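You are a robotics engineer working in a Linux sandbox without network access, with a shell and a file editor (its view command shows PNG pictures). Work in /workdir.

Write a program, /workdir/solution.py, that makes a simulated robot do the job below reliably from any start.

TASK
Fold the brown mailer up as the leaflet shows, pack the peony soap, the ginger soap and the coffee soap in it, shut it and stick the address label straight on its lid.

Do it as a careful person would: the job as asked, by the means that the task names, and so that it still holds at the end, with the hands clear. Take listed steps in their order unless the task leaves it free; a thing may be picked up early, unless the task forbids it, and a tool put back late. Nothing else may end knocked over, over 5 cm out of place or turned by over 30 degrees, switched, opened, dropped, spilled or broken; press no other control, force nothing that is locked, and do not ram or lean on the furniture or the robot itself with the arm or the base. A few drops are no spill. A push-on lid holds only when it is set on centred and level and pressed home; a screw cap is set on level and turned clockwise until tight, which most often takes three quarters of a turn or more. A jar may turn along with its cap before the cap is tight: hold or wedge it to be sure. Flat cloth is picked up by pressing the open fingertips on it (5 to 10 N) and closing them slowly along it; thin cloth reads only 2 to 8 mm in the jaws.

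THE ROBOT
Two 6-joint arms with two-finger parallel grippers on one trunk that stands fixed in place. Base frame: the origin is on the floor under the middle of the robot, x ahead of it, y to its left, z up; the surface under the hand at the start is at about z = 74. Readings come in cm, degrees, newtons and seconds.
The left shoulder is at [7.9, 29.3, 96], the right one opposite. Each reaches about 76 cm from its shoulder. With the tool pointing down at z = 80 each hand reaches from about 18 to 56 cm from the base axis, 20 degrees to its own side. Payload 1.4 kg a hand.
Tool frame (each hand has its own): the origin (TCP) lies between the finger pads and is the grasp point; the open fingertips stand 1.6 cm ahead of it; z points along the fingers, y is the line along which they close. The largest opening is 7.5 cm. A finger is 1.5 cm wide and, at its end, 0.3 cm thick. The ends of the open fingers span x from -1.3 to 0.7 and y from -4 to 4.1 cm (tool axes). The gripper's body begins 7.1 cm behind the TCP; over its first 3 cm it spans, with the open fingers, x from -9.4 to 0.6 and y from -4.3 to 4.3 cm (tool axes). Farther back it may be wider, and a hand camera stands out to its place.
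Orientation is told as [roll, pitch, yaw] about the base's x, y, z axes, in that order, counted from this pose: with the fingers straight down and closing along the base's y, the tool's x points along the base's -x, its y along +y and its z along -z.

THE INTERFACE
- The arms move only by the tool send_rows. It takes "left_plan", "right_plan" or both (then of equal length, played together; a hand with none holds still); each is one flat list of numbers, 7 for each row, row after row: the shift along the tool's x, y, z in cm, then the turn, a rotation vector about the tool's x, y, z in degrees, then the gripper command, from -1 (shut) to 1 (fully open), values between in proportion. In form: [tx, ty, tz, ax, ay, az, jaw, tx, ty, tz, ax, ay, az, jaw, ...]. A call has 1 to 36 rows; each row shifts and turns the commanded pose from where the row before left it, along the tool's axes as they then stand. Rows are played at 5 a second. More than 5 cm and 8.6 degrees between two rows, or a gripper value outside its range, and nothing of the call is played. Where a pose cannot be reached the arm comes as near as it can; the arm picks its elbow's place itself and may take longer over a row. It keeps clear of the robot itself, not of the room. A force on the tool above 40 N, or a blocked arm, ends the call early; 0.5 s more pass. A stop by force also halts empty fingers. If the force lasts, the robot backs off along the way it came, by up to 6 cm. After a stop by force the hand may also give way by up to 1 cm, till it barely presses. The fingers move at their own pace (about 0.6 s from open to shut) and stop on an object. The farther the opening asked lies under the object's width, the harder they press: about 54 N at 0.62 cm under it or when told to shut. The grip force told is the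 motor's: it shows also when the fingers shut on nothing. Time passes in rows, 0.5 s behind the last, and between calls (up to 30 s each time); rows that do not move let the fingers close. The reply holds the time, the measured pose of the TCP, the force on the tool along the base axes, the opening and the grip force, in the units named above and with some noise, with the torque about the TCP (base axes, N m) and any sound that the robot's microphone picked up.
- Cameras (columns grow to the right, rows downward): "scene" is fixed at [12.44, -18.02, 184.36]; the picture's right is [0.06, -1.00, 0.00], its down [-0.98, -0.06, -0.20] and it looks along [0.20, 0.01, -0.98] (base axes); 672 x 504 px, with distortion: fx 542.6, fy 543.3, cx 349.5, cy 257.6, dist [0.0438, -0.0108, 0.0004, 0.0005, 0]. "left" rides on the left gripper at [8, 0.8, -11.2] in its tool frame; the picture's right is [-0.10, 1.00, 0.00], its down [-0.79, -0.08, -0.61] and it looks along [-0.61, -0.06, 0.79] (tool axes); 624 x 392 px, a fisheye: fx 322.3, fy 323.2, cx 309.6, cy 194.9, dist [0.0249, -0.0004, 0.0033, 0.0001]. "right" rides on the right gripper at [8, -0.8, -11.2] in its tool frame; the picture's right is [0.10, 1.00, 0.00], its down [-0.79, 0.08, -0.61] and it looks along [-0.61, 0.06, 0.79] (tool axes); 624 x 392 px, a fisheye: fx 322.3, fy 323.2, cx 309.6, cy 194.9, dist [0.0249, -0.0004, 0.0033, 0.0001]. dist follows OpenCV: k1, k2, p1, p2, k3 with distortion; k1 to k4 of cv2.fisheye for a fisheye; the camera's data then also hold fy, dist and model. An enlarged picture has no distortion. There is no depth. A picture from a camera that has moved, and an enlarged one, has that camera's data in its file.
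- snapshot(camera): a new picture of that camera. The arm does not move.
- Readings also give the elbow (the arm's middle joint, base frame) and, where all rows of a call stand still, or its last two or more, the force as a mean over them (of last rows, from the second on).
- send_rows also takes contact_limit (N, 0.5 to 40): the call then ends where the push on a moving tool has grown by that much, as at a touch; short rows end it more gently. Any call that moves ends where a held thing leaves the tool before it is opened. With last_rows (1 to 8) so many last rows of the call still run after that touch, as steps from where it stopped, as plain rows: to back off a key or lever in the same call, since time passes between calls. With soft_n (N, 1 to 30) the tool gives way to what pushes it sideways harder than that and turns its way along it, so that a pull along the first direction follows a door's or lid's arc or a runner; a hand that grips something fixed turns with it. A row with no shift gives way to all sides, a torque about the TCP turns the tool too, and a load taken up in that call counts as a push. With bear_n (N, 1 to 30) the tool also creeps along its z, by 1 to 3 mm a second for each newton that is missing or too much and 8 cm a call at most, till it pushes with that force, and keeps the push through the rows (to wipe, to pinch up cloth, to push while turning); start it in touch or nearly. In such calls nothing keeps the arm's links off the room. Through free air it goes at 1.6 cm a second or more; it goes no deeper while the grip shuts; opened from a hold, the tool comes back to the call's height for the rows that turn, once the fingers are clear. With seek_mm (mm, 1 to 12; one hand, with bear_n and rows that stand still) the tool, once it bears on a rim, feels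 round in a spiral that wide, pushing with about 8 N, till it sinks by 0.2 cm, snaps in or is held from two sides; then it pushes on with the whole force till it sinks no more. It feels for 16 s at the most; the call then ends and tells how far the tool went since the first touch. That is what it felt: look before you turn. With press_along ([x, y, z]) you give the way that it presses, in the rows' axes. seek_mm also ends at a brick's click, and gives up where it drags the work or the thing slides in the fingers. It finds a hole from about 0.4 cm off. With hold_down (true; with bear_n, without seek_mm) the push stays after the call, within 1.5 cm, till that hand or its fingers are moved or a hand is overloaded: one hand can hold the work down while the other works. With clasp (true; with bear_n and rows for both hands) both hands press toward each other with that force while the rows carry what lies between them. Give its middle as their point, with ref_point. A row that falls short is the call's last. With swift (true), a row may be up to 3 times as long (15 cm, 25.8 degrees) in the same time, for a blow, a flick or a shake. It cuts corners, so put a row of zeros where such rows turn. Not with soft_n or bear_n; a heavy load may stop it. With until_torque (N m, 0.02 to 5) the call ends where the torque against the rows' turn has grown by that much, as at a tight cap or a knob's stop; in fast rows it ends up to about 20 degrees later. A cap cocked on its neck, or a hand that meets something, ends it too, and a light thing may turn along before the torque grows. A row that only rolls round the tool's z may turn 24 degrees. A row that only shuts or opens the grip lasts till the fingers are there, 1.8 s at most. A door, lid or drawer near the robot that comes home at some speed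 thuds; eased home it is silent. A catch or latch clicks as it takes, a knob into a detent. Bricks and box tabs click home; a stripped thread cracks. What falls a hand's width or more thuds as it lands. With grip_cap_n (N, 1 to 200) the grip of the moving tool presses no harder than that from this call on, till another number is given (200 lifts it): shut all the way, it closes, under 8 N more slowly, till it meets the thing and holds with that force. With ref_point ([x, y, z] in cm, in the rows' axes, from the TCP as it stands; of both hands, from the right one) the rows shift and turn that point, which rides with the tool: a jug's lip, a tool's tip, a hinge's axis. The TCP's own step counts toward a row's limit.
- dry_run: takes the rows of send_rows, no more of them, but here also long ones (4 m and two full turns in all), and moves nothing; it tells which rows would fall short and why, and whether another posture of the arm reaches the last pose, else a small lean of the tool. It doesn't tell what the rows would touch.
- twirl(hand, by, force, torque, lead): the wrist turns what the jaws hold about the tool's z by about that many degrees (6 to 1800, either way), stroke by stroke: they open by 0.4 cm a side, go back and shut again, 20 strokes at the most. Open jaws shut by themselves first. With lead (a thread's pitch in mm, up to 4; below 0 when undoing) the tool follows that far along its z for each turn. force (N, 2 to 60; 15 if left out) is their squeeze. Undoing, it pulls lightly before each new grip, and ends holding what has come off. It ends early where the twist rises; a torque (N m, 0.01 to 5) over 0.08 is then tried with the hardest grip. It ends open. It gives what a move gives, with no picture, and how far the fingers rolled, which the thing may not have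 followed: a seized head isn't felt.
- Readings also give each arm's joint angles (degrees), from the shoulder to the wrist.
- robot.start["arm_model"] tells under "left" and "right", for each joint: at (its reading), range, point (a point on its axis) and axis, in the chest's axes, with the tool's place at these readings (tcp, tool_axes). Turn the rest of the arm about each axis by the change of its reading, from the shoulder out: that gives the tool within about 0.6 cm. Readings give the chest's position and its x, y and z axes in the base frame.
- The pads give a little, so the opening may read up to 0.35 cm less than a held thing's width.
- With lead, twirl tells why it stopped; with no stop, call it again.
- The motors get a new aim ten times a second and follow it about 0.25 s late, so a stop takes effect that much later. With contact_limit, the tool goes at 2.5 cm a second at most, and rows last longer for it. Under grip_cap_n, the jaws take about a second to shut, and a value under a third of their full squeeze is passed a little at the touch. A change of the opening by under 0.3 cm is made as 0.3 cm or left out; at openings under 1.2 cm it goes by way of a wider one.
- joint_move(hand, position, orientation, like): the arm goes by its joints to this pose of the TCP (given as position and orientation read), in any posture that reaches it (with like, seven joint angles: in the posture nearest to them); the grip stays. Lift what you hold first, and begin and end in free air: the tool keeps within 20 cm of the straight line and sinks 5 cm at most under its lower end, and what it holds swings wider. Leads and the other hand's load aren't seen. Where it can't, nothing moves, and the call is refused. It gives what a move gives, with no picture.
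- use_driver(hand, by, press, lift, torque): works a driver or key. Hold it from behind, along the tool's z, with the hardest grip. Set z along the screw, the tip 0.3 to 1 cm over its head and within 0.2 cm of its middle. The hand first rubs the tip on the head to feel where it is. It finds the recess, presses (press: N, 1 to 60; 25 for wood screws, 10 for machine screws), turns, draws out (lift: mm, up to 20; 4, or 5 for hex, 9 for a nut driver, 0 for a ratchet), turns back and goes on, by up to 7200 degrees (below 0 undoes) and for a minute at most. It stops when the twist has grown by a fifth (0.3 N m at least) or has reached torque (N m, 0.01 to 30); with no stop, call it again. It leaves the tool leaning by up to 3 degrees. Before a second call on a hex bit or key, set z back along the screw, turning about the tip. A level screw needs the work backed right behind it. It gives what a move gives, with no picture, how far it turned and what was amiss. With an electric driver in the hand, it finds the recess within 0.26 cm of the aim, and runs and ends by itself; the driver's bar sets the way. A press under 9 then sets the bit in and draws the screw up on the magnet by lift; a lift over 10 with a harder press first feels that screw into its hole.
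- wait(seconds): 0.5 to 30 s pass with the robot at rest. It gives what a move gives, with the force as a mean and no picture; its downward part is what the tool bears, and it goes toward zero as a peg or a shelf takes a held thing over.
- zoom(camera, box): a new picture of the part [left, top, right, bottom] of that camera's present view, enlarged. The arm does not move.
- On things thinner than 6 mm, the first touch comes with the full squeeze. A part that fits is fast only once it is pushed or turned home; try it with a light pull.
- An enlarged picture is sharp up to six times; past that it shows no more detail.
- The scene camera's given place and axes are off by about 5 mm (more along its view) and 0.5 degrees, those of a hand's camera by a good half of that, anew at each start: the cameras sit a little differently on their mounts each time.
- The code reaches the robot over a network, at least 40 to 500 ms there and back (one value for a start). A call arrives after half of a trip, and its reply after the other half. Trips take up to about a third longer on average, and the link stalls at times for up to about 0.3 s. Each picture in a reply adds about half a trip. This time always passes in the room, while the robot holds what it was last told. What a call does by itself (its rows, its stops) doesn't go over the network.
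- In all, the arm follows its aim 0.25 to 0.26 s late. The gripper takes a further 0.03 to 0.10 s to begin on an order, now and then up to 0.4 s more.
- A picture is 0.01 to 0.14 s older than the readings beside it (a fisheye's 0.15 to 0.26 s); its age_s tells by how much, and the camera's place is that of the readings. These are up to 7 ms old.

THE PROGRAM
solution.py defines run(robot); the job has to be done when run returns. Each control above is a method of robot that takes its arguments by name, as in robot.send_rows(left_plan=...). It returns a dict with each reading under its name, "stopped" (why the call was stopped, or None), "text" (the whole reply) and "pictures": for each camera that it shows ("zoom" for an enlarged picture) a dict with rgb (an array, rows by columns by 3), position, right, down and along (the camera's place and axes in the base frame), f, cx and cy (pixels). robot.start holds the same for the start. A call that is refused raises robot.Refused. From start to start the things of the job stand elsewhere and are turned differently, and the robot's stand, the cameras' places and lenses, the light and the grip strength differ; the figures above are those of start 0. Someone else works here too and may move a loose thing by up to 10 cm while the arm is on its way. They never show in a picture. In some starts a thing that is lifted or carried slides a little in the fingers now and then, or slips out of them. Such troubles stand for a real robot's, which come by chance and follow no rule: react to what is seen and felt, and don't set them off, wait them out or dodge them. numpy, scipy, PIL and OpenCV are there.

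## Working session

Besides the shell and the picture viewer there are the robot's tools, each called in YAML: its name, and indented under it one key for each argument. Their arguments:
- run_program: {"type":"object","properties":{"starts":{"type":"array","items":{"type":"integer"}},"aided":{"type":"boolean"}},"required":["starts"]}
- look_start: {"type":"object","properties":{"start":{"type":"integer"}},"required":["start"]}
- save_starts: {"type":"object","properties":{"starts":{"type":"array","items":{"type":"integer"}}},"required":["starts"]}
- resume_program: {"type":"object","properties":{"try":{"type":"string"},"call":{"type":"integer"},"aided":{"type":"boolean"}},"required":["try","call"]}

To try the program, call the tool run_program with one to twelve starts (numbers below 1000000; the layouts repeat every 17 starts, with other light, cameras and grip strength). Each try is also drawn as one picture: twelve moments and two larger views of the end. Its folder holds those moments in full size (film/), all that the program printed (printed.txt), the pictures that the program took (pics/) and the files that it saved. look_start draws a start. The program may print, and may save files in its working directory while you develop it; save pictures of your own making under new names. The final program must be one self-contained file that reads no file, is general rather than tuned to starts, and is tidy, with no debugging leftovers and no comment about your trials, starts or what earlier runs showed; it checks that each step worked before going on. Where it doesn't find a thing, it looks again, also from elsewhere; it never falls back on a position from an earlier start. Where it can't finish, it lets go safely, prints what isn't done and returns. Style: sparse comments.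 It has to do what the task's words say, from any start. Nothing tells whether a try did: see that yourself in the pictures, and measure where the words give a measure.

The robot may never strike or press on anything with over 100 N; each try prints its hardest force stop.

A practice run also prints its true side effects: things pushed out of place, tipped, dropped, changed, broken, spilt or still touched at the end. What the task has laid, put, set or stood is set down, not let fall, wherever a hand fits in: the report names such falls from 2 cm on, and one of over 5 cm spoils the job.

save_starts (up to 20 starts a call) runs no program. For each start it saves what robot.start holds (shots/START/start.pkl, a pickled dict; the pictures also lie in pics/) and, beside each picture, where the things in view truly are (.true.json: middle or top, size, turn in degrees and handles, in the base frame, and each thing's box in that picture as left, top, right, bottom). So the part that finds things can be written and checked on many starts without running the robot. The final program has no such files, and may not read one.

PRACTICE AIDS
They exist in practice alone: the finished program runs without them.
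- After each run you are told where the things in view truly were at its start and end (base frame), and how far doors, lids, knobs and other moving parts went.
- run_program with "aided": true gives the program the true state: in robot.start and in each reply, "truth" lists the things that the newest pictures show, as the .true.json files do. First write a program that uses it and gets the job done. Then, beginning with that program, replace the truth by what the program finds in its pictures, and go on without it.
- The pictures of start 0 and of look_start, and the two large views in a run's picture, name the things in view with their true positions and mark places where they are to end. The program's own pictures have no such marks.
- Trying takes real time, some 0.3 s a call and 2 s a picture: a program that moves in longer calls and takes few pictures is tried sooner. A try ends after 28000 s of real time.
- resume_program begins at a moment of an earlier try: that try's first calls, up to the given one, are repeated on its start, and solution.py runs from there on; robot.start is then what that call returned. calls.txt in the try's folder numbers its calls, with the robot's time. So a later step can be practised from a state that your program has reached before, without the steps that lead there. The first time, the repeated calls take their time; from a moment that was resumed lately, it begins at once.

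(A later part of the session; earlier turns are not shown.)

```bash
cd /workdir && cat src/f_find.py src/g_room.py src/h_job.py
```

```text
SOAP = vec(7.6, 4.6, 2.0)
LABEL, LABEL_Z = vec(6.0, 9.0), 7.6


def shares(view, image, where, *groups):
    """For each spot and each group of a thing's points, the sum of an image's values there over the group's size."""
    cuts = np.cumsum([len(group) for group in groups])[:-1]
    out = []
    for part in np.array_split(where, len(where) // 2000 + 1):
        values = np.nan_to_num(view.values(image, laid_at(part, np.vstack(groups))))
        out.append([v.mean(axis=1) for v in np.split(values, cuts, axis=1)])
    return np.hstack(out)


def border(size, offset, z, count=5):
    """Points along the four sides of a rectangle, offset outward."""
    a, b, n = sides_of(box_corners((-1, 1), (-1, 1), (0,))[[0, 1, 3, 2], :2] * size[:2] / 2)
    points = a[:, None] + (b - a)[:, None] * (np.arange(count)[:, None] + 0.5) / count + offset * n[:, None]
    return np.dstack([points, np.full((4, count), z)])


def mailer_scores(views, place, angles, where):
    """How well the pictures show card inside the mailer's outline and none outside, for each spot."""
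    frames = np.array(list(fold(angles).values()))
    inner, outer = edge_points(angles, -1.3), edge_points(angles, 1.5)
    score = 0
    for view in views:
        eye = apply(inv(place), view.camera.T[:3, 3])
        rim = np.flatnonzero(np.isinf(hits(frames, eye, outer).min(axis=1)))[::3]
        if len(rim):
            card = signed(np.minimum(view.warm - 0.09, 0.45 - view.warm) / 0.08)
            inside, outside = shares(view, card, where, inner[rim], outer[rim])
            score = score + (inside - outside) / 2
    return score


def find_mailer(views, angles):
    """Where the mailer lies, and how well the pictures bear that out."""
    where = spots((24, 62, 2.5), (-20, 32, 2.5), (-180, 174, 6))
    for far, step, turn in ((2, 1, 6), (1, 0.5, 2), (0, 1, 0)):
        scores = mailer_scores(views, on_table(40, 0, 0), angles, where)
        where = spots_round(where[np.argmax(scores)], far, step, turn, 2 * step)
    return where[0], scores.max()


def fit_soap(view, image, spot):
    """Refines a soap's spot by its silhouette. Returns the spot and how well it fits."""
    for far, turn in ((1.5, 15), (0.6, 6), (0.24, 2.4)):
        eye = apply(inv(on_table(*spot)), view.camera.T[:3, 3])
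        corners = box_corners(*[(-x / 2, x / 2) for x in SOAP[:2]], (0, SOAP[2]))
        shadow = eye + (corners - eye) * eye[2] / (eye[2] - corners[:, 2:])
        a, b, n = sides_of(cv2.convexHull(np.float32(shadow[:, :2]))[:, 0])
        rim = [(p + s * unit(q - p), m) for p, q, m in zip(a, b, n) for s in np.arange(0.3, norm(q - p), 0.6)]
        points, normals = np.pad(np.swapaxes(rim, 0, 1), ((0, 0), (0, 0), (0, 1)))
        where = spots_round(spot, far, far / 3, turn, turn / 3)
        groups = [np.vstack([points + s * x * normals for x in (0.15, 0.3, 0.3 + far / 2)]) for s in (-1, 1)]
        inside, outside = shares(view, image, where, *groups)
        spot = where[np.argmax(inside - outside)]
    return spot, np.max(inside - outside) / 2


def soap_kind(view, spot):
    """Tells the soaps apart by the colour of their ends against that of the paper band."""
    ends, band = (laid_at(spot, box_corners(x, (-1.6, -0.8, 0, 0.8, 1.6), (SOAP[2],)))
                  for x in ((-3.3, -2.8, 2.8, 3.3), (-1.4, -0.7, 0, 0.7, 1.4)))
    ends, band = (np.array([view.values(c + 10.0, points) for c in np.moveaxis(view.camera.rgb, -1, 0)]) for points in (ends, band))
    if min(np.isfinite(ends[0]).sum(), np.isfinite(band[0]).sum()) < 8:
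        return None
    red, green, blue = np.log(np.nanmedian(ends, axis=1) / np.nanpercentile(band, 70, axis=1))
    if red < -0.42:
        return "coffee" if blue < red - 0.15 else None
    if blue < green - 0.18:
        return "ginger"
    return "peony" if green < min(red, blue) - 0.03 and green < -0.08 else None


def find_soaps(view, image, where):
    """For each soap that a picture shows at one of the given spots: how well it fits, and its spot."""
    top = box_corners((-3.1, -1.6, 0, 1.6, 3.1), (-1.6, 0, 1.6), (SOAP[2],))
    inside, *sides = shares(view, image, where, top, *border(SOAP, 1.8, SOAP[2] / 2))
    scores, found = np.minimum(inside, 0.3 * inside - 0.7 * np.mean(sides, axis=0)), {}
    for _ in range(6):
        if scores.max() < 0.4:
            break
        spot, fit = fit_soap(view, image, where[np.argmax(scores)])
        scores[norm(where[:, :2] - where[np.argmax(scores), :2]) < 4] = 0
        kind = soap_kind(view, spot)
        if kind and fit > found.get(kind, (0.45,))[0]:
            found[kind] = fit, spot
    return found


def find_label(view, where):
    """The likeliest spot of the label, white with the dark feeder behind it, and how well it fits."""
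    white, dark = signed((view.glare + 0.25) / 0.7), signed(np.minimum(-view.glare / 0.4, (0.13 - view.warm) / 0.08))
    behind = box_corners((5, 7, 9), (-3.5, 0, 3.5), (LABEL_Z,))
    inside, outside = border(LABEL, -0.7, LABEL_Z, 7), border(LABEL, 1.0, LABEL_Z)
    for step in (0.5, 0.25, 0.1):
        parts = shares(view, white, where, *inside, *outside)
        scores = np.sort(parts[:4] - parts[4:], axis=0)[:3].mean(axis=0) / 2
        scores = np.minimum(scores, 0.2 + shares(view, dark, where, behind)[0])
        best = where[np.argmax(scores)]
        where = spots_round(best, 2 * step, step, 16 * step, 8 * step)
    return best, scores.max()


def fit_label(view, T, spread):
    """Refines the label's pose by its white outline. Returns the pose and the share of it that was found."""
    a, b, n = sides_of(box_corners((-1, 1), (-1, 1), (0,))[[0, 1, 3, 2], :2] * LABEL / 2)
    points = np.column_stack([np.concatenate([a + s * (b - a) for s in np.linspace(0.06, 0.94, 16)]), np.zeros(64)])
    along, outward = (np.column_stack([np.tile(v, (16, 1)), np.zeros(64)]) for v in (unit(b - a), n))
    y, white = np.zeros(6), cv2.GaussianBlur(np.float32(view.camera.rgb.min(axis=2)), (0, 0), 0.8) + 13

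    def pixels(y, offset=0):
        return view.camera.project(apply(nudged(T, y), points + offset))

    for reach in (22, 14, 8, 4, 3):
        uv = pixels(y)
        normal = unit(pixels(y, 0.05 * along) - uv)[:, ::-1] * (1, -1)
        normal *= np.sign(dot(normal, pixels(y, 0.05 * outward) - uv))[:, None]
        offsets = np.arange(-reach - 8, reach + 8.1, 0.5)
        light = view.along(white, uv, normal, offsets)
        beyond = ndimage.maximum_filter1d(light, 12, axis=1)[:, 25:-7]
        step = (light[:, 13:-19] - np.maximum(light[:, 19:-13], beyond)) / np.percentile(light, 90)
        d = offsets[16:-16][np.argmax(step + 0.5 * (light[:, 13:-19] - light[:, 19:-13]) / np.percentile(light, 90), axis=1)]
        free = view.camera.inside(uv, 4) & (view.along(view.hidden, uv, normal, offsets[::8]).max(axis=1) == 0)
        seen = free & (step.max(axis=1) > 0.12)
        found = uv + d[:, None] * normal

        def misfit(y):
            return np.r_[dot(pixels(y) - found, normal)[seen], y / spread]

        fit = optimize.least_squares(misfit, y, loss="cauchy", f_scale=max(1.0, reach / 5))
        y = fit.x
    return nudged(T, y), np.sum(np.abs(fit.fun[:-6]) < 1.2) / len(points)


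class Block:
    """An upright box on the table, given by its extent in a frame."""

    def __init__(self, frame, x, y, height):
        self.back, self.low, self.high = inv(frame), vec(x[0], y[0], -9), vec(x[1], y[1], height)

    def distance(self, points):
        local = apply(self.back, points)
        out = np.maximum(self.low - local, local - self.high)
        return norm(np.maximum(out, 0)) + np.minimum(out.max(axis=-1), 0)


def soap_block(spot):
    return Block(on_table(*spot), *[(-x / 2, x / 2) for x in SOAP[:2]], SOAP[2])


def feeder_block(label):
    return Block(on_table(*spot_of(label)), (-3.0, 11.4), (-6.0, 6.0), LABEL_Z + 0.2)


def box_blocks(place, open_lid=True):
    walls = Block(place, (-HALF_X - 0.3, HALF_X + 0.3), (-HALF_Y - 0.2, HALF_Y + 0.2), 7.1)
    return [walls, Block(place, (HALF_X - 0.6, HALF_X + 1.2), (-WING_END, WING_END), 25)][:1 + open_lid]


class Room:
    """The table from above: its front and left edge, and what stands on it."""

    CORNER = vec(0, -70)

    def __init__(self, views, place, soaps, label):
        cells = laid_at(np.zeros(3), spots((0, 99, 1), (-70, 69, 1), (0, 0, 1))).reshape(100, 140, 3)
        votes = np.nan_to_num([view.values(view.foreign, cells) for view in views])
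        bare = ndimage.binary_opening(votes.min(axis=0) < -0.5, iterations=2)
        known = [soap_block(spot).distance(cells) < 4 for spot in soaps] + [feeder_block(label).distance(cells) < 3]
        known.append(depth_in(apply(inv(place), cells)[..., None, :2]).max(axis=-1) > -2.5)
        parts = ndimage.label(bare | np.any(known, axis=0))[0]
        free = parts == np.bincount(parts[parts > 0]).argmax()
        bare &= free & (votes.sum(axis=0) < -0.3)
        self.front = np.percentile(np.argmax(bare, axis=0)[bare.any(axis=0)], 25) - 0.5
        self.left = 69.5 - np.percentile(np.argmax(bare[:, ::-1], axis=1)[bare.any(axis=1)], 30)
        free |= (cells[..., 0] < self.front + 2.5) | (cells[..., 1] > self.left - 2.5)
        self.open = ndimage.distance_transform_edt(ndimage.binary_closing(np.pad(free, 4, "edge"), iterations=2)[4:-4, 4:-4]) - 0.5
        self.feeder = feeder_block(label)

    def inset(self, points):
        """How far points lie inside the table's edges."""
        return np.minimum(points[..., 0] - self.front, self.left - points[..., 1])

    def clearance(self, points, blocks=()):
        """The least distance of each set of points from all that stands on the table."""
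        i, j = np.moveaxis(np.int32(np.clip(points[..., :2] - self.CORNER + 0.5, 0, np.subtract(self.open.shape, 1))), -1, 0)
        least = np.maximum(self.open[i, j], points[..., 2] - TABLE - 16).min(axis=-1)
        for block in (self.feeder, *blocks):
            low = (points[..., 2] < TABLE + block.high[2] + 3).reshape(-1, points.shape[-2]).any(axis=0)
            least = np.minimum(least, block.distance(points[..., low, :]).min(axis=-1, initial=9))
        return np.minimum(least, points[..., 0].min(axis=-1) - 14)


def facing(along, closing):
    """Tool axes for fingers that point along one direction and close along another."""
    z = unit(along)
    y = unit(closing - z * dot(z, np.asarray(closing, float)))
    return np.column_stack([np.cross(y, z), y, z])


def tilted(yaw=0.0, lean=0.0, toward=0.0):
    """Tool axes: fingers down, turned by yaw, then leant so that they point toward a compass direction."""
    return rot(rot(EZ, toward) @ -EY, lean) @ rot(EZ, yaw) @ TOOL_DOWN


def tip_of(T, opening, finger):
    """Where a fingertip (1 or -1 along the tool's y, 0 for the middle) is."""
    return apply(T, (0.3, finger * (opening / 2 + 0.12) if finger else 0, 1.6))


def touch(place, R, opening=None, finger=0, force=(0, 0, 0), torque=(0, 0, 0)):
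    """The step that puts a fingertip at a place."""
    tip = tip_of(np.eye(4), opening, finger)
    return Step(pose(np.asarray(place, float) - R @ tip, R), opening, force, tip, torque)


def lifted(step, by, opening=None):
    return Step(shifted(step.T, by), step.opening if opening is None else opening)


def backed(step, by, opening=None):
    return lifted(step, -by * step.T[:3, 2], opening)


def both(path):
    return dict.fromkeys(HANDS, path)


def sweep(start, end, step=10):
    return np.linspace(start, end, int(np.ceil(abs(end - start) / step)) + 1)


def own(hand, name):
    """A panel's name, given its name in the mirror image that the hand's steps are written in."""
    return re.sub("left|right", lambda m: hand if m.group() == "left" else OTHER[hand], name)


PARK = touch((2, 16, 13), tilted(-80, 22, -85), OPEN)
OVERSEE = touch((-3, 17, 12), tilted(-30, 27, -40), OPEN)
REST = touch((33, 34, 95), tilted(-20, 10, 0), OPEN)
SURVEY = [touch((32, 19, 97), tilted(-30, 10, 0), OPEN), touch((42, 30, 94), tilted(-85, 26, 0), OPEN),
          touch((42, 35, 95), tilted(0, 14, 0), OPEN), touch((40, 45, 93), tilted(-70, 28, 35), OPEN),
          touch((47, 25, 96), tilted(-40, 30, 0), OPEN), touch((30, 38, 95), tilted(-50, 8, 0), OPEN)]
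SOAP_SPOTS = spots((18, 76, 1.2), (-14, 56, 1.2), (0, 165, 15))
LABEL_SPOTS = spots((22, 64, 1.5), (-54, -8, 1.5), (-60, 60, 10))
SOAPS = ("peony", "ginger", "coffee")
EASY = 14.0


class Job:
    """What is known of the things on the table, and the means to look and move in the mailer's frame.

    Steps in that frame are written for the left hand and mirrored for the right.
    """

    def __init__(self, robot):
        self.robot = robot
        self.arms = Arms(robot)
        self.track = Tracker(self.arms)
        self.room = self.label = None
        self.soaps, self.locked, self.packed, self.shifts = {}, [], [], []
        self.calibrated = self.shut = self.labelled = False

    @property
    def place(self):
        return self.track.place

    @property
    def angles(self):
        return self.track.angles

    def picture(self, hand):
        return View(hand, self.robot.snapshot(camera=hand)["pictures"][hand], self.arms)

    def glance(self, *hands, moved=(0.5, 2), shapes=()):
        """Refines the estimate of a mailer that a hand holds."""
        self.track.may_have_moved(*moved)
        self.track.fit([self.picture(hand) for hand in hands], shapes)

    def look(self, *hands, shapes=()):
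        """Brings the mailer's estimate up to date. Returns False where it lay somewhere else than expected."""
        self.views = [self.picture(hand) for hand in hands]
        spot = spot_of(self.place)
        where = spots_round(spot, 12, 1.5, 24, 4)
        scores = mailer_scores(self.views, self.place, self.angles, where)
        near = scores[np.all(np.abs(where - spot) < (2, 2, 5), axis=1)].max()
        if scores.max() < 0.1:
            raise Lost
        stayed = near > 0.65 * scores.max() or scores.max() < 0.2
        if not stayed:
            self.track.place = on_table(*where[np.argmax(scores)])
            self.track.may_have_moved(1.5, 4)
        if self.track.fit(self.views, shapes) < 0.45:
            self.track.may_have_moved(0.8, 2.5)
            self.track.fit(self.views)
        S(self, 'seek %.2f %.2f' % (near, scores.max()), [])
        return stayed

    def measure(self, hand, name, angles):
        self.look(hand, shapes=[{name: a} for a in angles])
        return self.angles[name]

    def move(self, paths, **options):
        paths = {h: [step.mirrored(SIDE[h]) for step in as_steps(p)] for h, p in paths.items()}
        return self.arms.move(paths, self.place, **options)

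    def local(self, hand, step):
        """A step in the base frame as it is written in the mailer's."""
        return step.placed(inv(self.place)).mirrored(SIDE[hand])

    def at(self, hand):
        return self.local(hand, Step(self.arms[hand].at)).T

    def step(self, hand):
        return self.local(hand, self.arms[hand].step)

    def angles_for(self, hand):
        """The creases' angles as they are in the mirror image that the hand's steps are written in."""
        return {name: self.angles[own(hand, name)] for name in CREASES}

    def travel(self, goals, height=9.5):
        """Moves hands over the mailer, with the fingertips at least this high on the way."""
        paths = {}
        for hand, goal in goals.items():
            here = Step(self.at(hand), self.arms[hand].step.opening)
            if np.any(gap(self.step(hand).T, goal.T) > (0.3, 1)) or here.opening != goal.opening:
                paths[hand] = [lifted(s, EZ * max(0, height + 1.6 - s.T[2, 3])) for s in (here, goal)] + [goal]
        if paths:
            self.move(paths, rest=2)

    def rest(self, *hands):
        self.travel({h: self.local(h, REST.mirrored(SIDE[h])) for h in hands})

    def margin(self, hand, path):
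        return min(self.arms[hand].margin(self.place @ step.mirrored(SIDE[hand]).T) for step in as_steps(path))

    def ease(self, keys, where, blocks=()):
        """How much hand poses have to spare, for each of many spots of their frame: in degrees of joint travel,
        with a centimetre of room counted as five degrees."""
        frames, least = on_table(*where.T), np.full(len(where), EASY)
        keys = [(hand, step.mirrored(SIDE[hand])) for hand, step in keys]
        for hand, step in keys:
            least = np.minimum(least, self.arms[hand].margin(frames @ step.T))
        for hand, step in keys:
            live = least > -15
            points = laid_at(where[live], apply(step.T, hand_points(hand, step.opening)))
            palm = laid_at(where[live], apply(step.T, hand_parts(hand, 0)[4]))
            spare = 5 * np.minimum(self.room.clearance(points, blocks), palm[..., 0].min(axis=1) - 18.4)
            for tip in (tip_of(step.T, step.opening, finger) for finger in (1, -1)):
                if tip[2] < 0.55:
                    inset = self.room.inset(laid_at(where[live], [tip])[:, 0])
                    spare = np.minimum(spare, 5 * np.maximum(inset, -inset - 1.5))
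            least[live] = np.minimum(least[live], spare)
        return least


def sight_soaps(job, views, kinds):
    """Notes where the wanted soaps lie, each from the picture that shows it best."""
    seen = [find_soaps(view, view.without(job.place, job.angles), SOAP_SPOTS) for view in views]
    for kind in kinds:
        fits = [found[kind] for found in seen if kind in found]
        if fits:
            job.soaps[kind] = max(fits, key=lambda fit: fit[0])[1]


def sight_label(view, where):
    """The label's pose on its feeder and how well it fits."""
    spot, score = find_label(view, where)
    T, share = fit_label(view, shifted(on_table(*spot), LABEL_Z * EZ), vec(2, 2, 0.5, 1.5, 1.5, 8))
    return T, score * share


def survey(job):
    """Looks the table over till the blank, the soaps and the label are found."""
    job.arms.move({h: shifted(job.arms[h].goal, 2 * EZ) for h in HANDS})
    views, placed, labels = [], False, []
    for k, step in enumerate(SURVEY):
        job.arms.move({h: step.mirrored(SIDE[h]) for h in HANDS}, rest=3)
        views += [job.picture(h) for h in HANDS]
        if k < 2:
            continue
        if not placed:
            spot, score = find_mailer(views, {})
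            if score < 0.4:
                continue
            placed, job.track.place = True, on_table(*spot)
            for hand in HANDS:
                job.track.fit_mount(hand, [view for view in views if view.source == hand])
            job.track.fit(views)
        fresh = views[2 * len(labels):]
        sight_soaps(job, fresh[::2], [kind for kind in SOAPS if kind not in job.soaps])
        labels += [sight_label(view, LABEL_SPOTS) for view in fresh[1::2]]
        job.label, fit = max(labels, key=lambda label: label[1])
        if len(job.soaps) == len(SOAPS) and fit > 0.33:
            job.room = Room(views, job.place, job.soaps.values(), job.label)
            return
    raise Failed("the blank, the label or a soap was not found")


def calibrate(job):
    """Looks at the blank from close by in several postures, to learn the arms' errors."""
    for yaw, lean, *tip in ((-80, 15, 0, 17, 12), (-20, 10, -1, 14, 11), (-110, 30, 2, 13, 10), (-60, 20, 1, 16, 12)):
        job.travel(both(touch(tip, tilted(yaw, lean, -60), OPEN)))
        job.look(*HANDS)
    job.calibrated = True
```

```bash
cd /workdir && cat src/i_move.py src/j_soap.py
```

```text
PLACES = spots((33, 48, 1.5), (-8, 24, 2), (-25, 25, 5))
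BASE_CORNERS = box_corners((-HALF_X, HALF_X), (-HALF_Y, HALF_Y), (0,))


def outline(shape):
    return edge_points(shape)[::5]


class Task:
    """A part of the job. It can be done in several ways; keys are the hand poses that a way depends on."""

    shape, ways, tries = {}, [None], 4
    soap = mapped = None

    def ease(self, job, where):
        """For each way and each spot of the mailer, how much there is to spare."""
        room = np.minimum(job.room.clearance(laid_at(where, outline(self.shape))) + 0.5,
                          job.room.inset(laid_at(where, BASE_CORNERS)).min(axis=1))
        return np.minimum([job.ease(self.keys(way), where) for way in self.ways], 6 * room)

    def way(self, job, spot):
        return self.ways[np.argmax(self.ease(job, spot[None])[:, 0])]


def soaps_covered(job, shape, where):
    """How many soaps would be in the way, for each spot of the mailer."""
    points = laid_at(where, np.vstack([outline(shape), (0, HALF_Y + 1 if shape else INNER_END + 2, 0)]))
    return np.sum([soap_block(spot).distance(points).min(axis=1) < 1.8 for spot in job.soaps.values()], axis=0)


def plan(job, tasks):
    """A spot for the mailer for each task, with room to spare and few moves. The first is None if it can stay."""
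    here = spot_of(job.place)
    where = np.vstack([here, PLACES])
    apart = norm((where[:, None] - where) * (1, 1, 0.3))
    cost, onward, covered = np.zeros(len(where)), [], {}
    for task in tasks[::-1]:
        if len(task.shape) not in covered:
            covered[len(task.shape)] = 7 * soaps_covered(job, task.shape, where)
        moving = (apart > 0) * (9 + 0.15 * apart) + covered[len(task.shape)] * ((apart > 0) | (task is tasks[0]))
        if task.mapped is None:
            task.mapped = task.ease(job, PLACES).max(axis=0)
        ease = np.r_[task.ease(job, here[None]).max(), task.mapped]
        cost = cost + 0.12 * (EASY - ease) ** 2 + 8 * np.maximum(0, 4 - ease) + 0.02 * norm((where - (39, 1, 0)) * (1, 1, 0.5))
        total = cost + moving
        cost = total.min(axis=1)
        onward.append(total.argmin(axis=1))
    chosen = [0]
    for step in onward[::-1]:
        chosen.append(step[chosen[-1]])
    return where[chosen[1:]], chosen[1] != 0


def route_to(job, target):
    """Spots along a way for the mailer to a target, round whatever stands on the table."""
    start = spot_of(job.place)
    vias = spots((-9, 9, 3), (-9, 9, 3), (0, 1, 0.125))
    vias = vias * (1, 1, 0) + start + (target - start) * np.column_stack([0.5 + 0 * vias[:, :2], vias[:, 2]])
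    s = np.linspace(0, 1, 13)[:, None, None]
    routes = np.swapaxes(np.vstack([start + s * (vias - start), vias + s[1:] * (target - vias)]), 0, 1)
    spare = np.minimum(job.room.clearance(laid_at(routes, outline(job.angles))),
                       job.room.inset(laid_at(routes, BASE_CORNERS)).min(axis=-1) + 2)
    lacking = np.maximum(0, np.minimum(2.5, np.linspace(spare[0, 0], spare[0, -1], spare.shape[1])) - spare)
    steps = norm(np.diff(routes, axis=1) * (1, 1, 0.35))
    return routes[np.argmin(steps.sum(axis=1) + 0.5 * (steps ** 2).sum(axis=1) + 3 * (lacking ** 2).sum(axis=1))]


def slide_blank(job, route):
    """Slides the blank under two fingertips, as far along a route as they can take it in one stroke."""
    handles = [(0, 14), (0, -14), (1, 8), (1, -8)]
    flat = max(job.angles.values()) < 8
    if flat:
        handles += [(0, 21), (0, -21), (0, 0), (-9, 7), (-9, -7), (9, 12), (9, -12), (18, 7), (18, -7), (18, 0), (26, 0)]
    tips = laid_at(route, [(*handle, CARD) for handle in handles])
    strokes = {}
    for hand in HANDS:
        strokes[hand] = []
        for k in range(len(handles)):
            options = []
            for lean in (10, 19, 30)[:2 + flat]:
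                R = tilted(0, lean, -50)
                where = tips[:, k] * (1, 1, 0)
                ease = np.minimum(job.ease([(hand, touch(0.6 * EZ, R, 0))], where), 5 * job.room.inset(where))
                options.append((np.minimum.accumulate(ease), R))
            strokes[hand].append(max(options, key=lambda option: option[0].clip(0, 8).sum()))

    def reach(pair):
        a, b = pair
        ease = np.minimum(strokes["left"][a][0], strokes["right"][b][0])
        return np.sum(np.minimum.accumulate(np.minimum(ease, 5 * (tips[:, a, 1] - tips[:, b, 1] - 19))) > 5)

    pair = max(np.ndindex(len(handles), len(handles)), key=reach)
    count, pair = reach(pair), dict(zip(HANDS, pair))
    if count < 2:
        raise Failed("the blank lies out of reach")

    def pressing(hand, n, force=(0, 0, 0)):
        return touch(tips[n, pair[hand]], Step(pose(R=strokes[hand][pair[hand]][1])).mirrored(SIDE[hand]).T[:3, :3], 0, force=force)

    job.travel({h: job.local(h, lifted(pressing(h, 0), 9 * EZ, OPEN)) for h in HANDS})
    before = job.place
    if not job.look(*HANDS) or norm(job.place[:3, 3] - before[:3, 3]) > 2:
        return
    tips = apply(job.place @ inv(before), tips[:1]) * np.linspace(1, 0, len(tips))[:, None, None] \
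        + tips - tips[:1] * np.linspace(1, 0, len(tips))[:, None, None]
    job.arms.move({h: [lifted(pressing(h, 0), z * EZ) for z in (4, 1.2)] for h in HANDS}, speed=12, rest=1)
    job.arms.move({h: [pressing(h, 0), pressing(h, 0, -5 * EZ)] for h in HANDS}, speed=4, rest=1)
    held = [apply(inv(job.place) @ job.arms[h].at, (0.3, 0, 1.6)) for h in HANDS]
    marks = np.unique(np.r_[np.arange(0, count, 3), count - 1])
    job.arms.move({h: [pressing(h, b, 2.3 * unit(tips[b, pair[h]] - tips[a, pair[h]]) - 5 * EZ) for a, b in zip(marks, marks[1:])]
                   for h in HANDS}, speed=7, rest=2)
    S(job, 'slid', HANDS)
    ends = [apply(job.arms[h].at, (0.3, 0, 1.6)) for h in HANDS]
    turn = atan2(*(ends[0] - ends[1])[1::-1]) - atan2(*(held[0] - held[1])[1::-1])
    job.track.place = on_table(*(np.mean(ends, axis=0) - rot(EZ, turn) @ np.mean(held, axis=0))[:2], turn)
    job.arms.move({h: [Step(job.arms[h].at, 0), Step(shifted(job.arms[h].at, 3 * EZ), 0),
                       Step(shifted(job.arms[h].at, 10 * EZ), OPEN)] for h in HANDS}, speed=14, rest=2)
    job.track.may_have_moved(1, 4)
    job.look(*HANDS)


def at_side(y, z, tilt, lean, opening, force=(0, 0)):
    """The step with the inner fingertip at a place in the box's cross-section."""
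    return touch((0.3 + (lean - 12) / 16, y, z), rot(EX, -tilt) @ tilted(0, lean, 0), opening, -1, (0, *force))


def astride_side(z, opening, press=0.0):
    """The step with a side wall between the fingers, leant so far that the palm reaches the wall's top."""
    return Step(at_side(10.5 - opening / 2, z, 0, 46, opening).T, opening, -press * EZ, (0.4, 0, -7))


def take_wall(job, hand):
    """Grips a locked side wall. Returns whether it is between the fingers."""
    job.travel({hand: astride_side(9.5, 4.5)})
    job.move({hand: [astride_side(6, 3.5), astride_side(2.6, 2.8)]}, speed=10, rest=1)
    job.arms.grip({hand: 0})
    S(job, 'wall', [hand])
    return job.arms[hand].width > 0.45


def let_go(job, hands, opening=3.5, by=8 * EZ):
    steps = {h: Step(job.at(h), opening) for h in hands}
    job.move({h: [job.step(h).toward(Step(step.T, job.step(h).opening), x) for x in (0.4, 0.8, 1, 1)]
              + [step, step, lifted(step, by)] for h, step in steps.items()}, speed=14)


def oversee(job, moved=(0.6, 2), shapes=()):
    job.travel(both(OVERSEE))
    job.track.may_have_moved(*moved)
    return job.look(*HANDS, shapes=shapes)


def carry_box(job, route):
    """Slides the box along a route by a locked side wall."""
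    hand = job.locked[0]
    job.rest(OTHER[hand])
    if take_wall(job, hand):
        grasp = inv(job.place) @ job.arms[hand].at
        job.arms.move({hand: [on_table(*spot) @ grasp for spot in route[6::6]]}, speed=10, spin=20, rest=2)
        job.track.place = on_table(*spot_of(job.arms[hand].at @ inv(grasp)))
    let_go(job, [hand])
    oversee(job, (1, 3))


def beside_box(away=0.0, push=0.0):
    return at_side(HALF_Y + 0.3 + away, 3.8, 22, 14, 0, (-push, 0))


def clasp_box(job, route):
    """Slides the shut box along a route between the two hands."""
    job.travel(both(lifted(beside_box(2), 6 * EZ)))
    job.move(both([beside_box(1.5), beside_box(0.3), beside_box(), beside_box(0, 6)]), speed=8, rest=1)
    job.arms.move({h: [beside_box(0, 6).mirrored(SIDE[h]).placed(on_table(*spot)) for spot in route[6::6]] for h in HANDS},
                  speed=7, spin=15, rest=2)
    job.track.place = on_table(*route[-1])
    job.move(both([beside_box(), beside_box(2), lifted(beside_box(2), 6 * EZ)]), speed=10)
    oversee(job, (1, 3))


SLOTS = {"peony": 5.0, "ginger": 0.0, "coffee": -5.0}
PACKING = [(0, 30), (0.8, 36), (-1.2, 22), (-1.8, 17), (1.5, 42)]
SKEWS = [(0, 0)] + [(a * roll, b * yaw) for roll, yaw in ((10, 14), (13, 22)) for a in (1, -1) for b in (1, -1)]
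GATE = vec(-1, 28, 9)


def on_soap(grasp, opening=6.8, up=0.0, back=0.0):
    """The step that has a soap's width between the fingers, in the soap's own frame."""
    offset, lean, turn, roll, yaw = grasp
    R = rot(EZ, turn + yaw) @ rot(EX, roll) @ tilted(0, lean, 0)
    return backed(touch((offset * cos(turn), 0, max(0.75, 0.4 + 3.4 * sin(abs(roll))) + up), R, opening), back)


def soap_ease(job, kind, grasp, where):
    """How much there is to spare in taking or leaving a soap at each of some spots."""
    blocks = [soap_block(spot) for other, spot in job.soaps.items() if other != kind]
    keys = [("left", step) for step in (on_soap(grasp), on_soap(grasp, 6.8, 2.5, 4), on_soap(grasp, 5, 8))]
    return job.ease(keys, where, blocks + box_blocks(job.place) * bool(job.locked))


def best_grasp(job, kind, grasps):
    """The plainest of some grasps that goes well for a soap where it lies, and how well."""
    eases = [soap_ease(job, kind, grasp, job.soaps[kind][None])[0] - 0.3 * abs(grasp[3]) for grasp in grasps]
    return grasps[np.argmax(eases)], max(eases)


def packing_grasps():
    return [(offset, lean, turn, 0, 0) for offset, lean in PACKING for turn in (0, 180)]


def round_the_lid(job, step):
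    """The way between the gate beside the box and a step over the table, for a hand that must pass the upright lid."""
    high = lifted(step, EZ * max(0, 10.5 - step.T[2, 3]))
    return [lifted(high, EY * max(0, GATE[1] - high.T[1, 3])), high]


def go_left(job, step):
    """Takes the left hand to a step given in the base frame."""
    goal = job.local("left", step)
    if job.locked:
        here = Step(job.at("left"), OPEN)
        near = norm(here.T[:2, 3] - goal.T[:2, 3]) < 6 and gap(here.T, goal.T)[1] < 30
        job.move({"left": ([] if near else round_the_lid(job, here)[::-1] + round_the_lid(job, goal)) + [goal]}, rest=3)
    else:
        job.travel({"left": goal}, 7.5)


def search_soap(job, kind):
    """Looks for a soap all over the table. Returns whether it was found."""
    job.soaps.pop(kind, None)
    job.rest("right")
    for step in SURVEY[1:] + SURVEY[:1]:
        go_left(job, lifted(step, EY * max(0, 28 - job.local("left", step).T[1, 3]) * bool(job.locked)))
        sight_soaps(job, [job.picture("left")], [other for other in SOAPS if other not in job.packed])
        if kind in job.soaps:
            return True
    return False


def take_soap(job, kind, grasp):
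    """Picks a soap up. Returns False if it is to be tried anew."""
    spot = job.soaps[kind]
    go_left(job, on_soap(grasp, OPEN, 2.5, 5).placed(on_table(*spot)))
    view = job.picture("left")
    found = find_soaps(view, view.without(job.place, job.angles), spots_round(spot, 13.2, 1.2, 90, 15))
    if kind not in found:
        if not search_soap(job, kind):
            raise Failed(f"the {kind} soap was not found")
        return False
    change = found[kind][1] - spot
    change[2] = wrap(change[2], 180)
    job.soaps[kind] = spot = spot + change
    S(job, f'{kind} {grasp} {change} {found[kind][0]:.2f}', [])
    if norm(change[:2]) > 2.5 or abs(change[2]) > 15:
        return False
    frame = on_table(*spot)
    job.arms.move({"left": on_soap(grasp, up=2.2)}, frame, speed=10, rest=1)
    job.arms.settle("left")
    job.arms.move({"left": [on_soap(grasp, up=z) for z in (1.4, 0.8, 0.4, 0.15, 0)]}, frame, rest=1)
    job.arms.grip({"left": 0}, grip_cap_n=30)
    S(job, 'soap', ['left'])
    if holds_soap(job):
        return True
    job.arms.move({"left": [on_soap(grasp, OPEN)] * 3 + [on_soap(grasp, OPEN, 6)]}, frame, speed=10, grip_cap_n=200)
    return False


def holds_soap(job):
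    return 3.9 < job.arms["left"].width < 5.9


def storage(job, kind, grasp, busy):
    """The best spot to lay a soap at, away from busy points and easy to pack from, and how good it is."""
    room = job.room
    where = spots((room.front + 4, 66, 2), (14, room.left - 3, 2), (-60, 60, 15)) + (0, 0, grasp[2])
    rim = laid_at(where, np.vstack([*border(SOAP, 0, 1), EZ]))
    taken = np.vstack([busy, apply(job.place, edge_points(job.angles))])
    spare = np.min([spatial.KDTree(taken[:, :2]).query(rim[..., :2])[0].min(axis=1) - 1, room.inset(rim).min(axis=1) + 0.5,
                    room.clearance(rim, [soap_block(spot) for other, spot in job.soaps.items() if other != kind])], axis=0)
    where, spare = where[spare >= min(0.3, spare.max())], spare[spare >= min(0.3, spare.max())]
    score = np.minimum(5 * spare, soap_ease(job, kind, grasp, where))
    score = np.minimum(score, np.max([soap_ease(job, kind, g, where) for g in packing_grasps()], axis=0))
    best = np.argmax(score - 0.06 * norm(where[:, :2] - job.soaps[kind][:2]) - 0.02 * np.abs(wrap(where[:, 2], 180)))
    return where[best], score[best]


def move_soap(job, kind, *choices):
    """Lays a soap where it is clear of the first set of busy points that leaves it a place. Returns whether there is one."""
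    grasps = [(0, lean, turn, *skew) for skew in SKEWS for lean in (15, 28, 4, 41, -8) for turn in (0, 180)]
    grasp = best_grasp(job, kind, grasps)[0]
    for busy in choices:
        spot, score = storage(job, kind, grasp, busy)
        if score > 2.5:
            break
    else:
        return False
    job.rest("right")
    if not take_soap(job, kind, grasp):
        return True
    up = 8.5 if max(job.angles.values()) > 8 else 3
    job.arms.move({"left": [on_soap(grasp, 0, up).placed(on_table(*s)) for s in (job.soaps[kind], spot)]}, speed=14, rest=1)
    job.arms.move({"left": [on_soap(grasp, 0, z) for z in (1.2, 0.6, 0.2, -0.1, -0.3)]}, on_table(*spot), speed=9, rest=1)
    kept = holds_soap(job)
    S(job, f'laid {spot} {score:.0f}', ['left'])
    job.arms.move({"left": [on_soap(grasp)] * 3 + [on_soap(grasp, up=6)]}, on_table(*spot), speed=12, grip_cap_n=200)
    job.soaps[kind] = spot
    job.shifts.append(kind)
    if not kept and not search_soap(job, kind):
        raise Failed(f"the {kind} soap slipped and was not found")
    return True


def busy_points(job, tasks, places, route):
    """Low points of the mailer and the hands in the work to come."""
    points = [laid_at(route, edge_points(job.angles)[::2]).reshape(-1, 3)]
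    if job.locked:
        points.append(laid_at(route, apply(astride_side(2, 3).T, hand_points("left", 3))).reshape(-1, 3))
    for task, spot in zip(tasks, places):
        points.append(laid_at(spot, edge_points(task.shape)))
        for hand, step in task.keys(task.way(job, spot)):
            points.append(laid_at(spot, apply(step.mirrored(SIDE[hand]).T, hand_points(hand, step.opening))))
    points = np.vstack(points)
    return points[points[:, 2] < TABLE + SOAP[2] + 1]


def make_room(job, tasks):
    """Moves soaps and the mailer till the first of the tasks can be done."""
    for _ in range(20):
        places, moving = plan(job, tasks)
        route = route_to(job, places[0]) if moving else places[:1]
        now, ahead = (busy_points(job, tasks[:n], places, route) for n in (1, len(tasks)))
        flat = max(job.angles.values()) < 8
        S(job, f'plan {np.unique(places, axis=0).round(1).tolist() if moving else ""}', [])
        for kind in sorted(job.soaps, key=lambda kind: -job.soaps[kind][0]):
            near, later = (soap_block(job.soaps[kind]).distance(busy).min(initial=9) for busy in (now, ahead))
            awkward = (flat or tasks[0].soap == kind) and best_grasp(job, kind, packing_grasps())[1] < 4
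            if near < 1.0 and job.shifts.count(kind) < 4 and move_soap(job, kind, ahead, now):
                break
            if (awkward or flat and later < 0.5) and job.shifts.count(kind) < 2 and move_soap(job, kind, ahead):
                break
        else:
            if not moving:
                return
            (clasp_box if job.shut else carry_box if job.locked else slide_blank)(job, route)
    raise Failed("no room could be made for the work")


def slot_filled(job, view, kind):
    """Whether a picture shows a soap's paper band, paler than the card, at its place in the box."""
    rgb = cv2.GaussianBlur(view.camera.rgb.astype(np.float32), (0, 0), 1.5) + 15
    band = spots((-0.7, 2.3, 0.3), (-1.8, 1.8, 0.3), (2.3, 2.3, 1)) + SLOTS[kind] * EY
    wall = spots((HALF_X, HALF_X, 1), (-8, 8, 1), (3, 6, 1))
    band, wall = (view.values(np.log(rgb[..., 0] / rgb[..., 2]), apply(job.place, points)) for points in (band, wall))
    return np.mean(band < np.nanmedian(wall) - 0.25) > 0.3


def in_slot(kind, grasp, opening=0.0, up=0.0, aside=0.0):
    """The step that has a soap at its place in the box; the outer ones go in tilted, to keep the finger off the wall."""
    y = SLOTS[kind]
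    tilt = 10 * np.sign(y)
    frame = pose((0.8, y - aside * (y <= 0), CARD + SOAP[1] / 2 * sin(abs(tilt)) + up), rot(EX, tilt))
    return on_soap((*grasp[:2], 0, 0, 0), opening).placed(frame)


def set_in(job, kind, grasp):
    """Lowers the held soap beside its neighbour and closes the gap, so that the wings will pass the row."""
    for aside in (0.8, 1.5):
        job.move({"left": [in_slot(kind, grasp, 0, up, aside) for up in (5, 2.6)]}, speed=8, rest=1)
        job.arms.settle("left")
        way = ((1.6, aside), (0.9, aside), (0.5, aside), (0.3, 0.3), (0, 0), (-0.3, 0))
        job.move({"left": [in_slot(kind, grasp, 0, *point) for point in way]}, speed=5, rest=1)
        S(job, 'slot', ['left'])
        if job.at("left")[2, 3] < in_slot(kind, grasp, up=0.6).T[2, 3] or not holds_soap(job):
            break


BOX = {"front": 90, "back": 90, **{h + part: 90 for h in HANDS for part in (" outer", " top", " inner", " front ear", " back ear")}}


class Pack(Task):
    shape, tries = BOX, 7

    def __init__(self, kind):
        self.soap, self.trouble = kind, f"the {kind} soap is not packed"

    def keys(self, way):
        return [("left", in_slot(self.soap, grasp, 5.3, up)) for grasp in PACKING[:3] for up in (0, 8)]

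    def done(self, job):
        return self.soap in job.packed

    def attempt(self, job, way):
        kind = self.soap
        job.travel({"right": lifted(OVERSEE, 5 * EY)})
        grasps = [g for g in packing_grasps() if job.margin("left", [in_slot(kind, g, 0, up) for up in (0, 8)]) > 3]
        grasp = best_grasp(job, kind, grasps or packing_grasps())[0]
        if not take_soap(job, kind, grasp):
            return
        over = in_slot(kind, grasp, 0, 8.1, 0.8)
        gate = lifted(in_slot("ginger", grasp), GATE - EZ)
        job.move({"left": round_the_lid(job, Step(job.at("left"), 0))[::-1] + [gate, over]}, speed=16, rest=2)
        job.track.may_have_moved(0.3, 1)
        job.look("right")
        if holds_soap(job):
            set_in(job, kind, grasp)
        kept = holds_soap(job)
        free = lifted(job.step("left"), -0.25 * (SLOTS[kind] <= 0) * EY, 5.3)
        job.move({"left": [free] * 3 + [lifted(free, 2.2 * EZ), lifted(over, EZ, 5.3)]}, speed=10, grip_cap_n=200)
        job.travel({"left": touch((-2, 2, 11), tilted(0, 26, 0), OPEN)})
        job.look("left")
        S(job, f'filled {slot_filled(job, job.views[0], kind)}', [])
        if slot_filled(job, job.views[0], kind) or not search_soap(job, kind) and kept:
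            job.packed.append(kind)
            job.soaps.pop(kind, None)
        elif kind not in job.soaps:
            raise Failed(f"the {kind} soap slipped and was not found")
```

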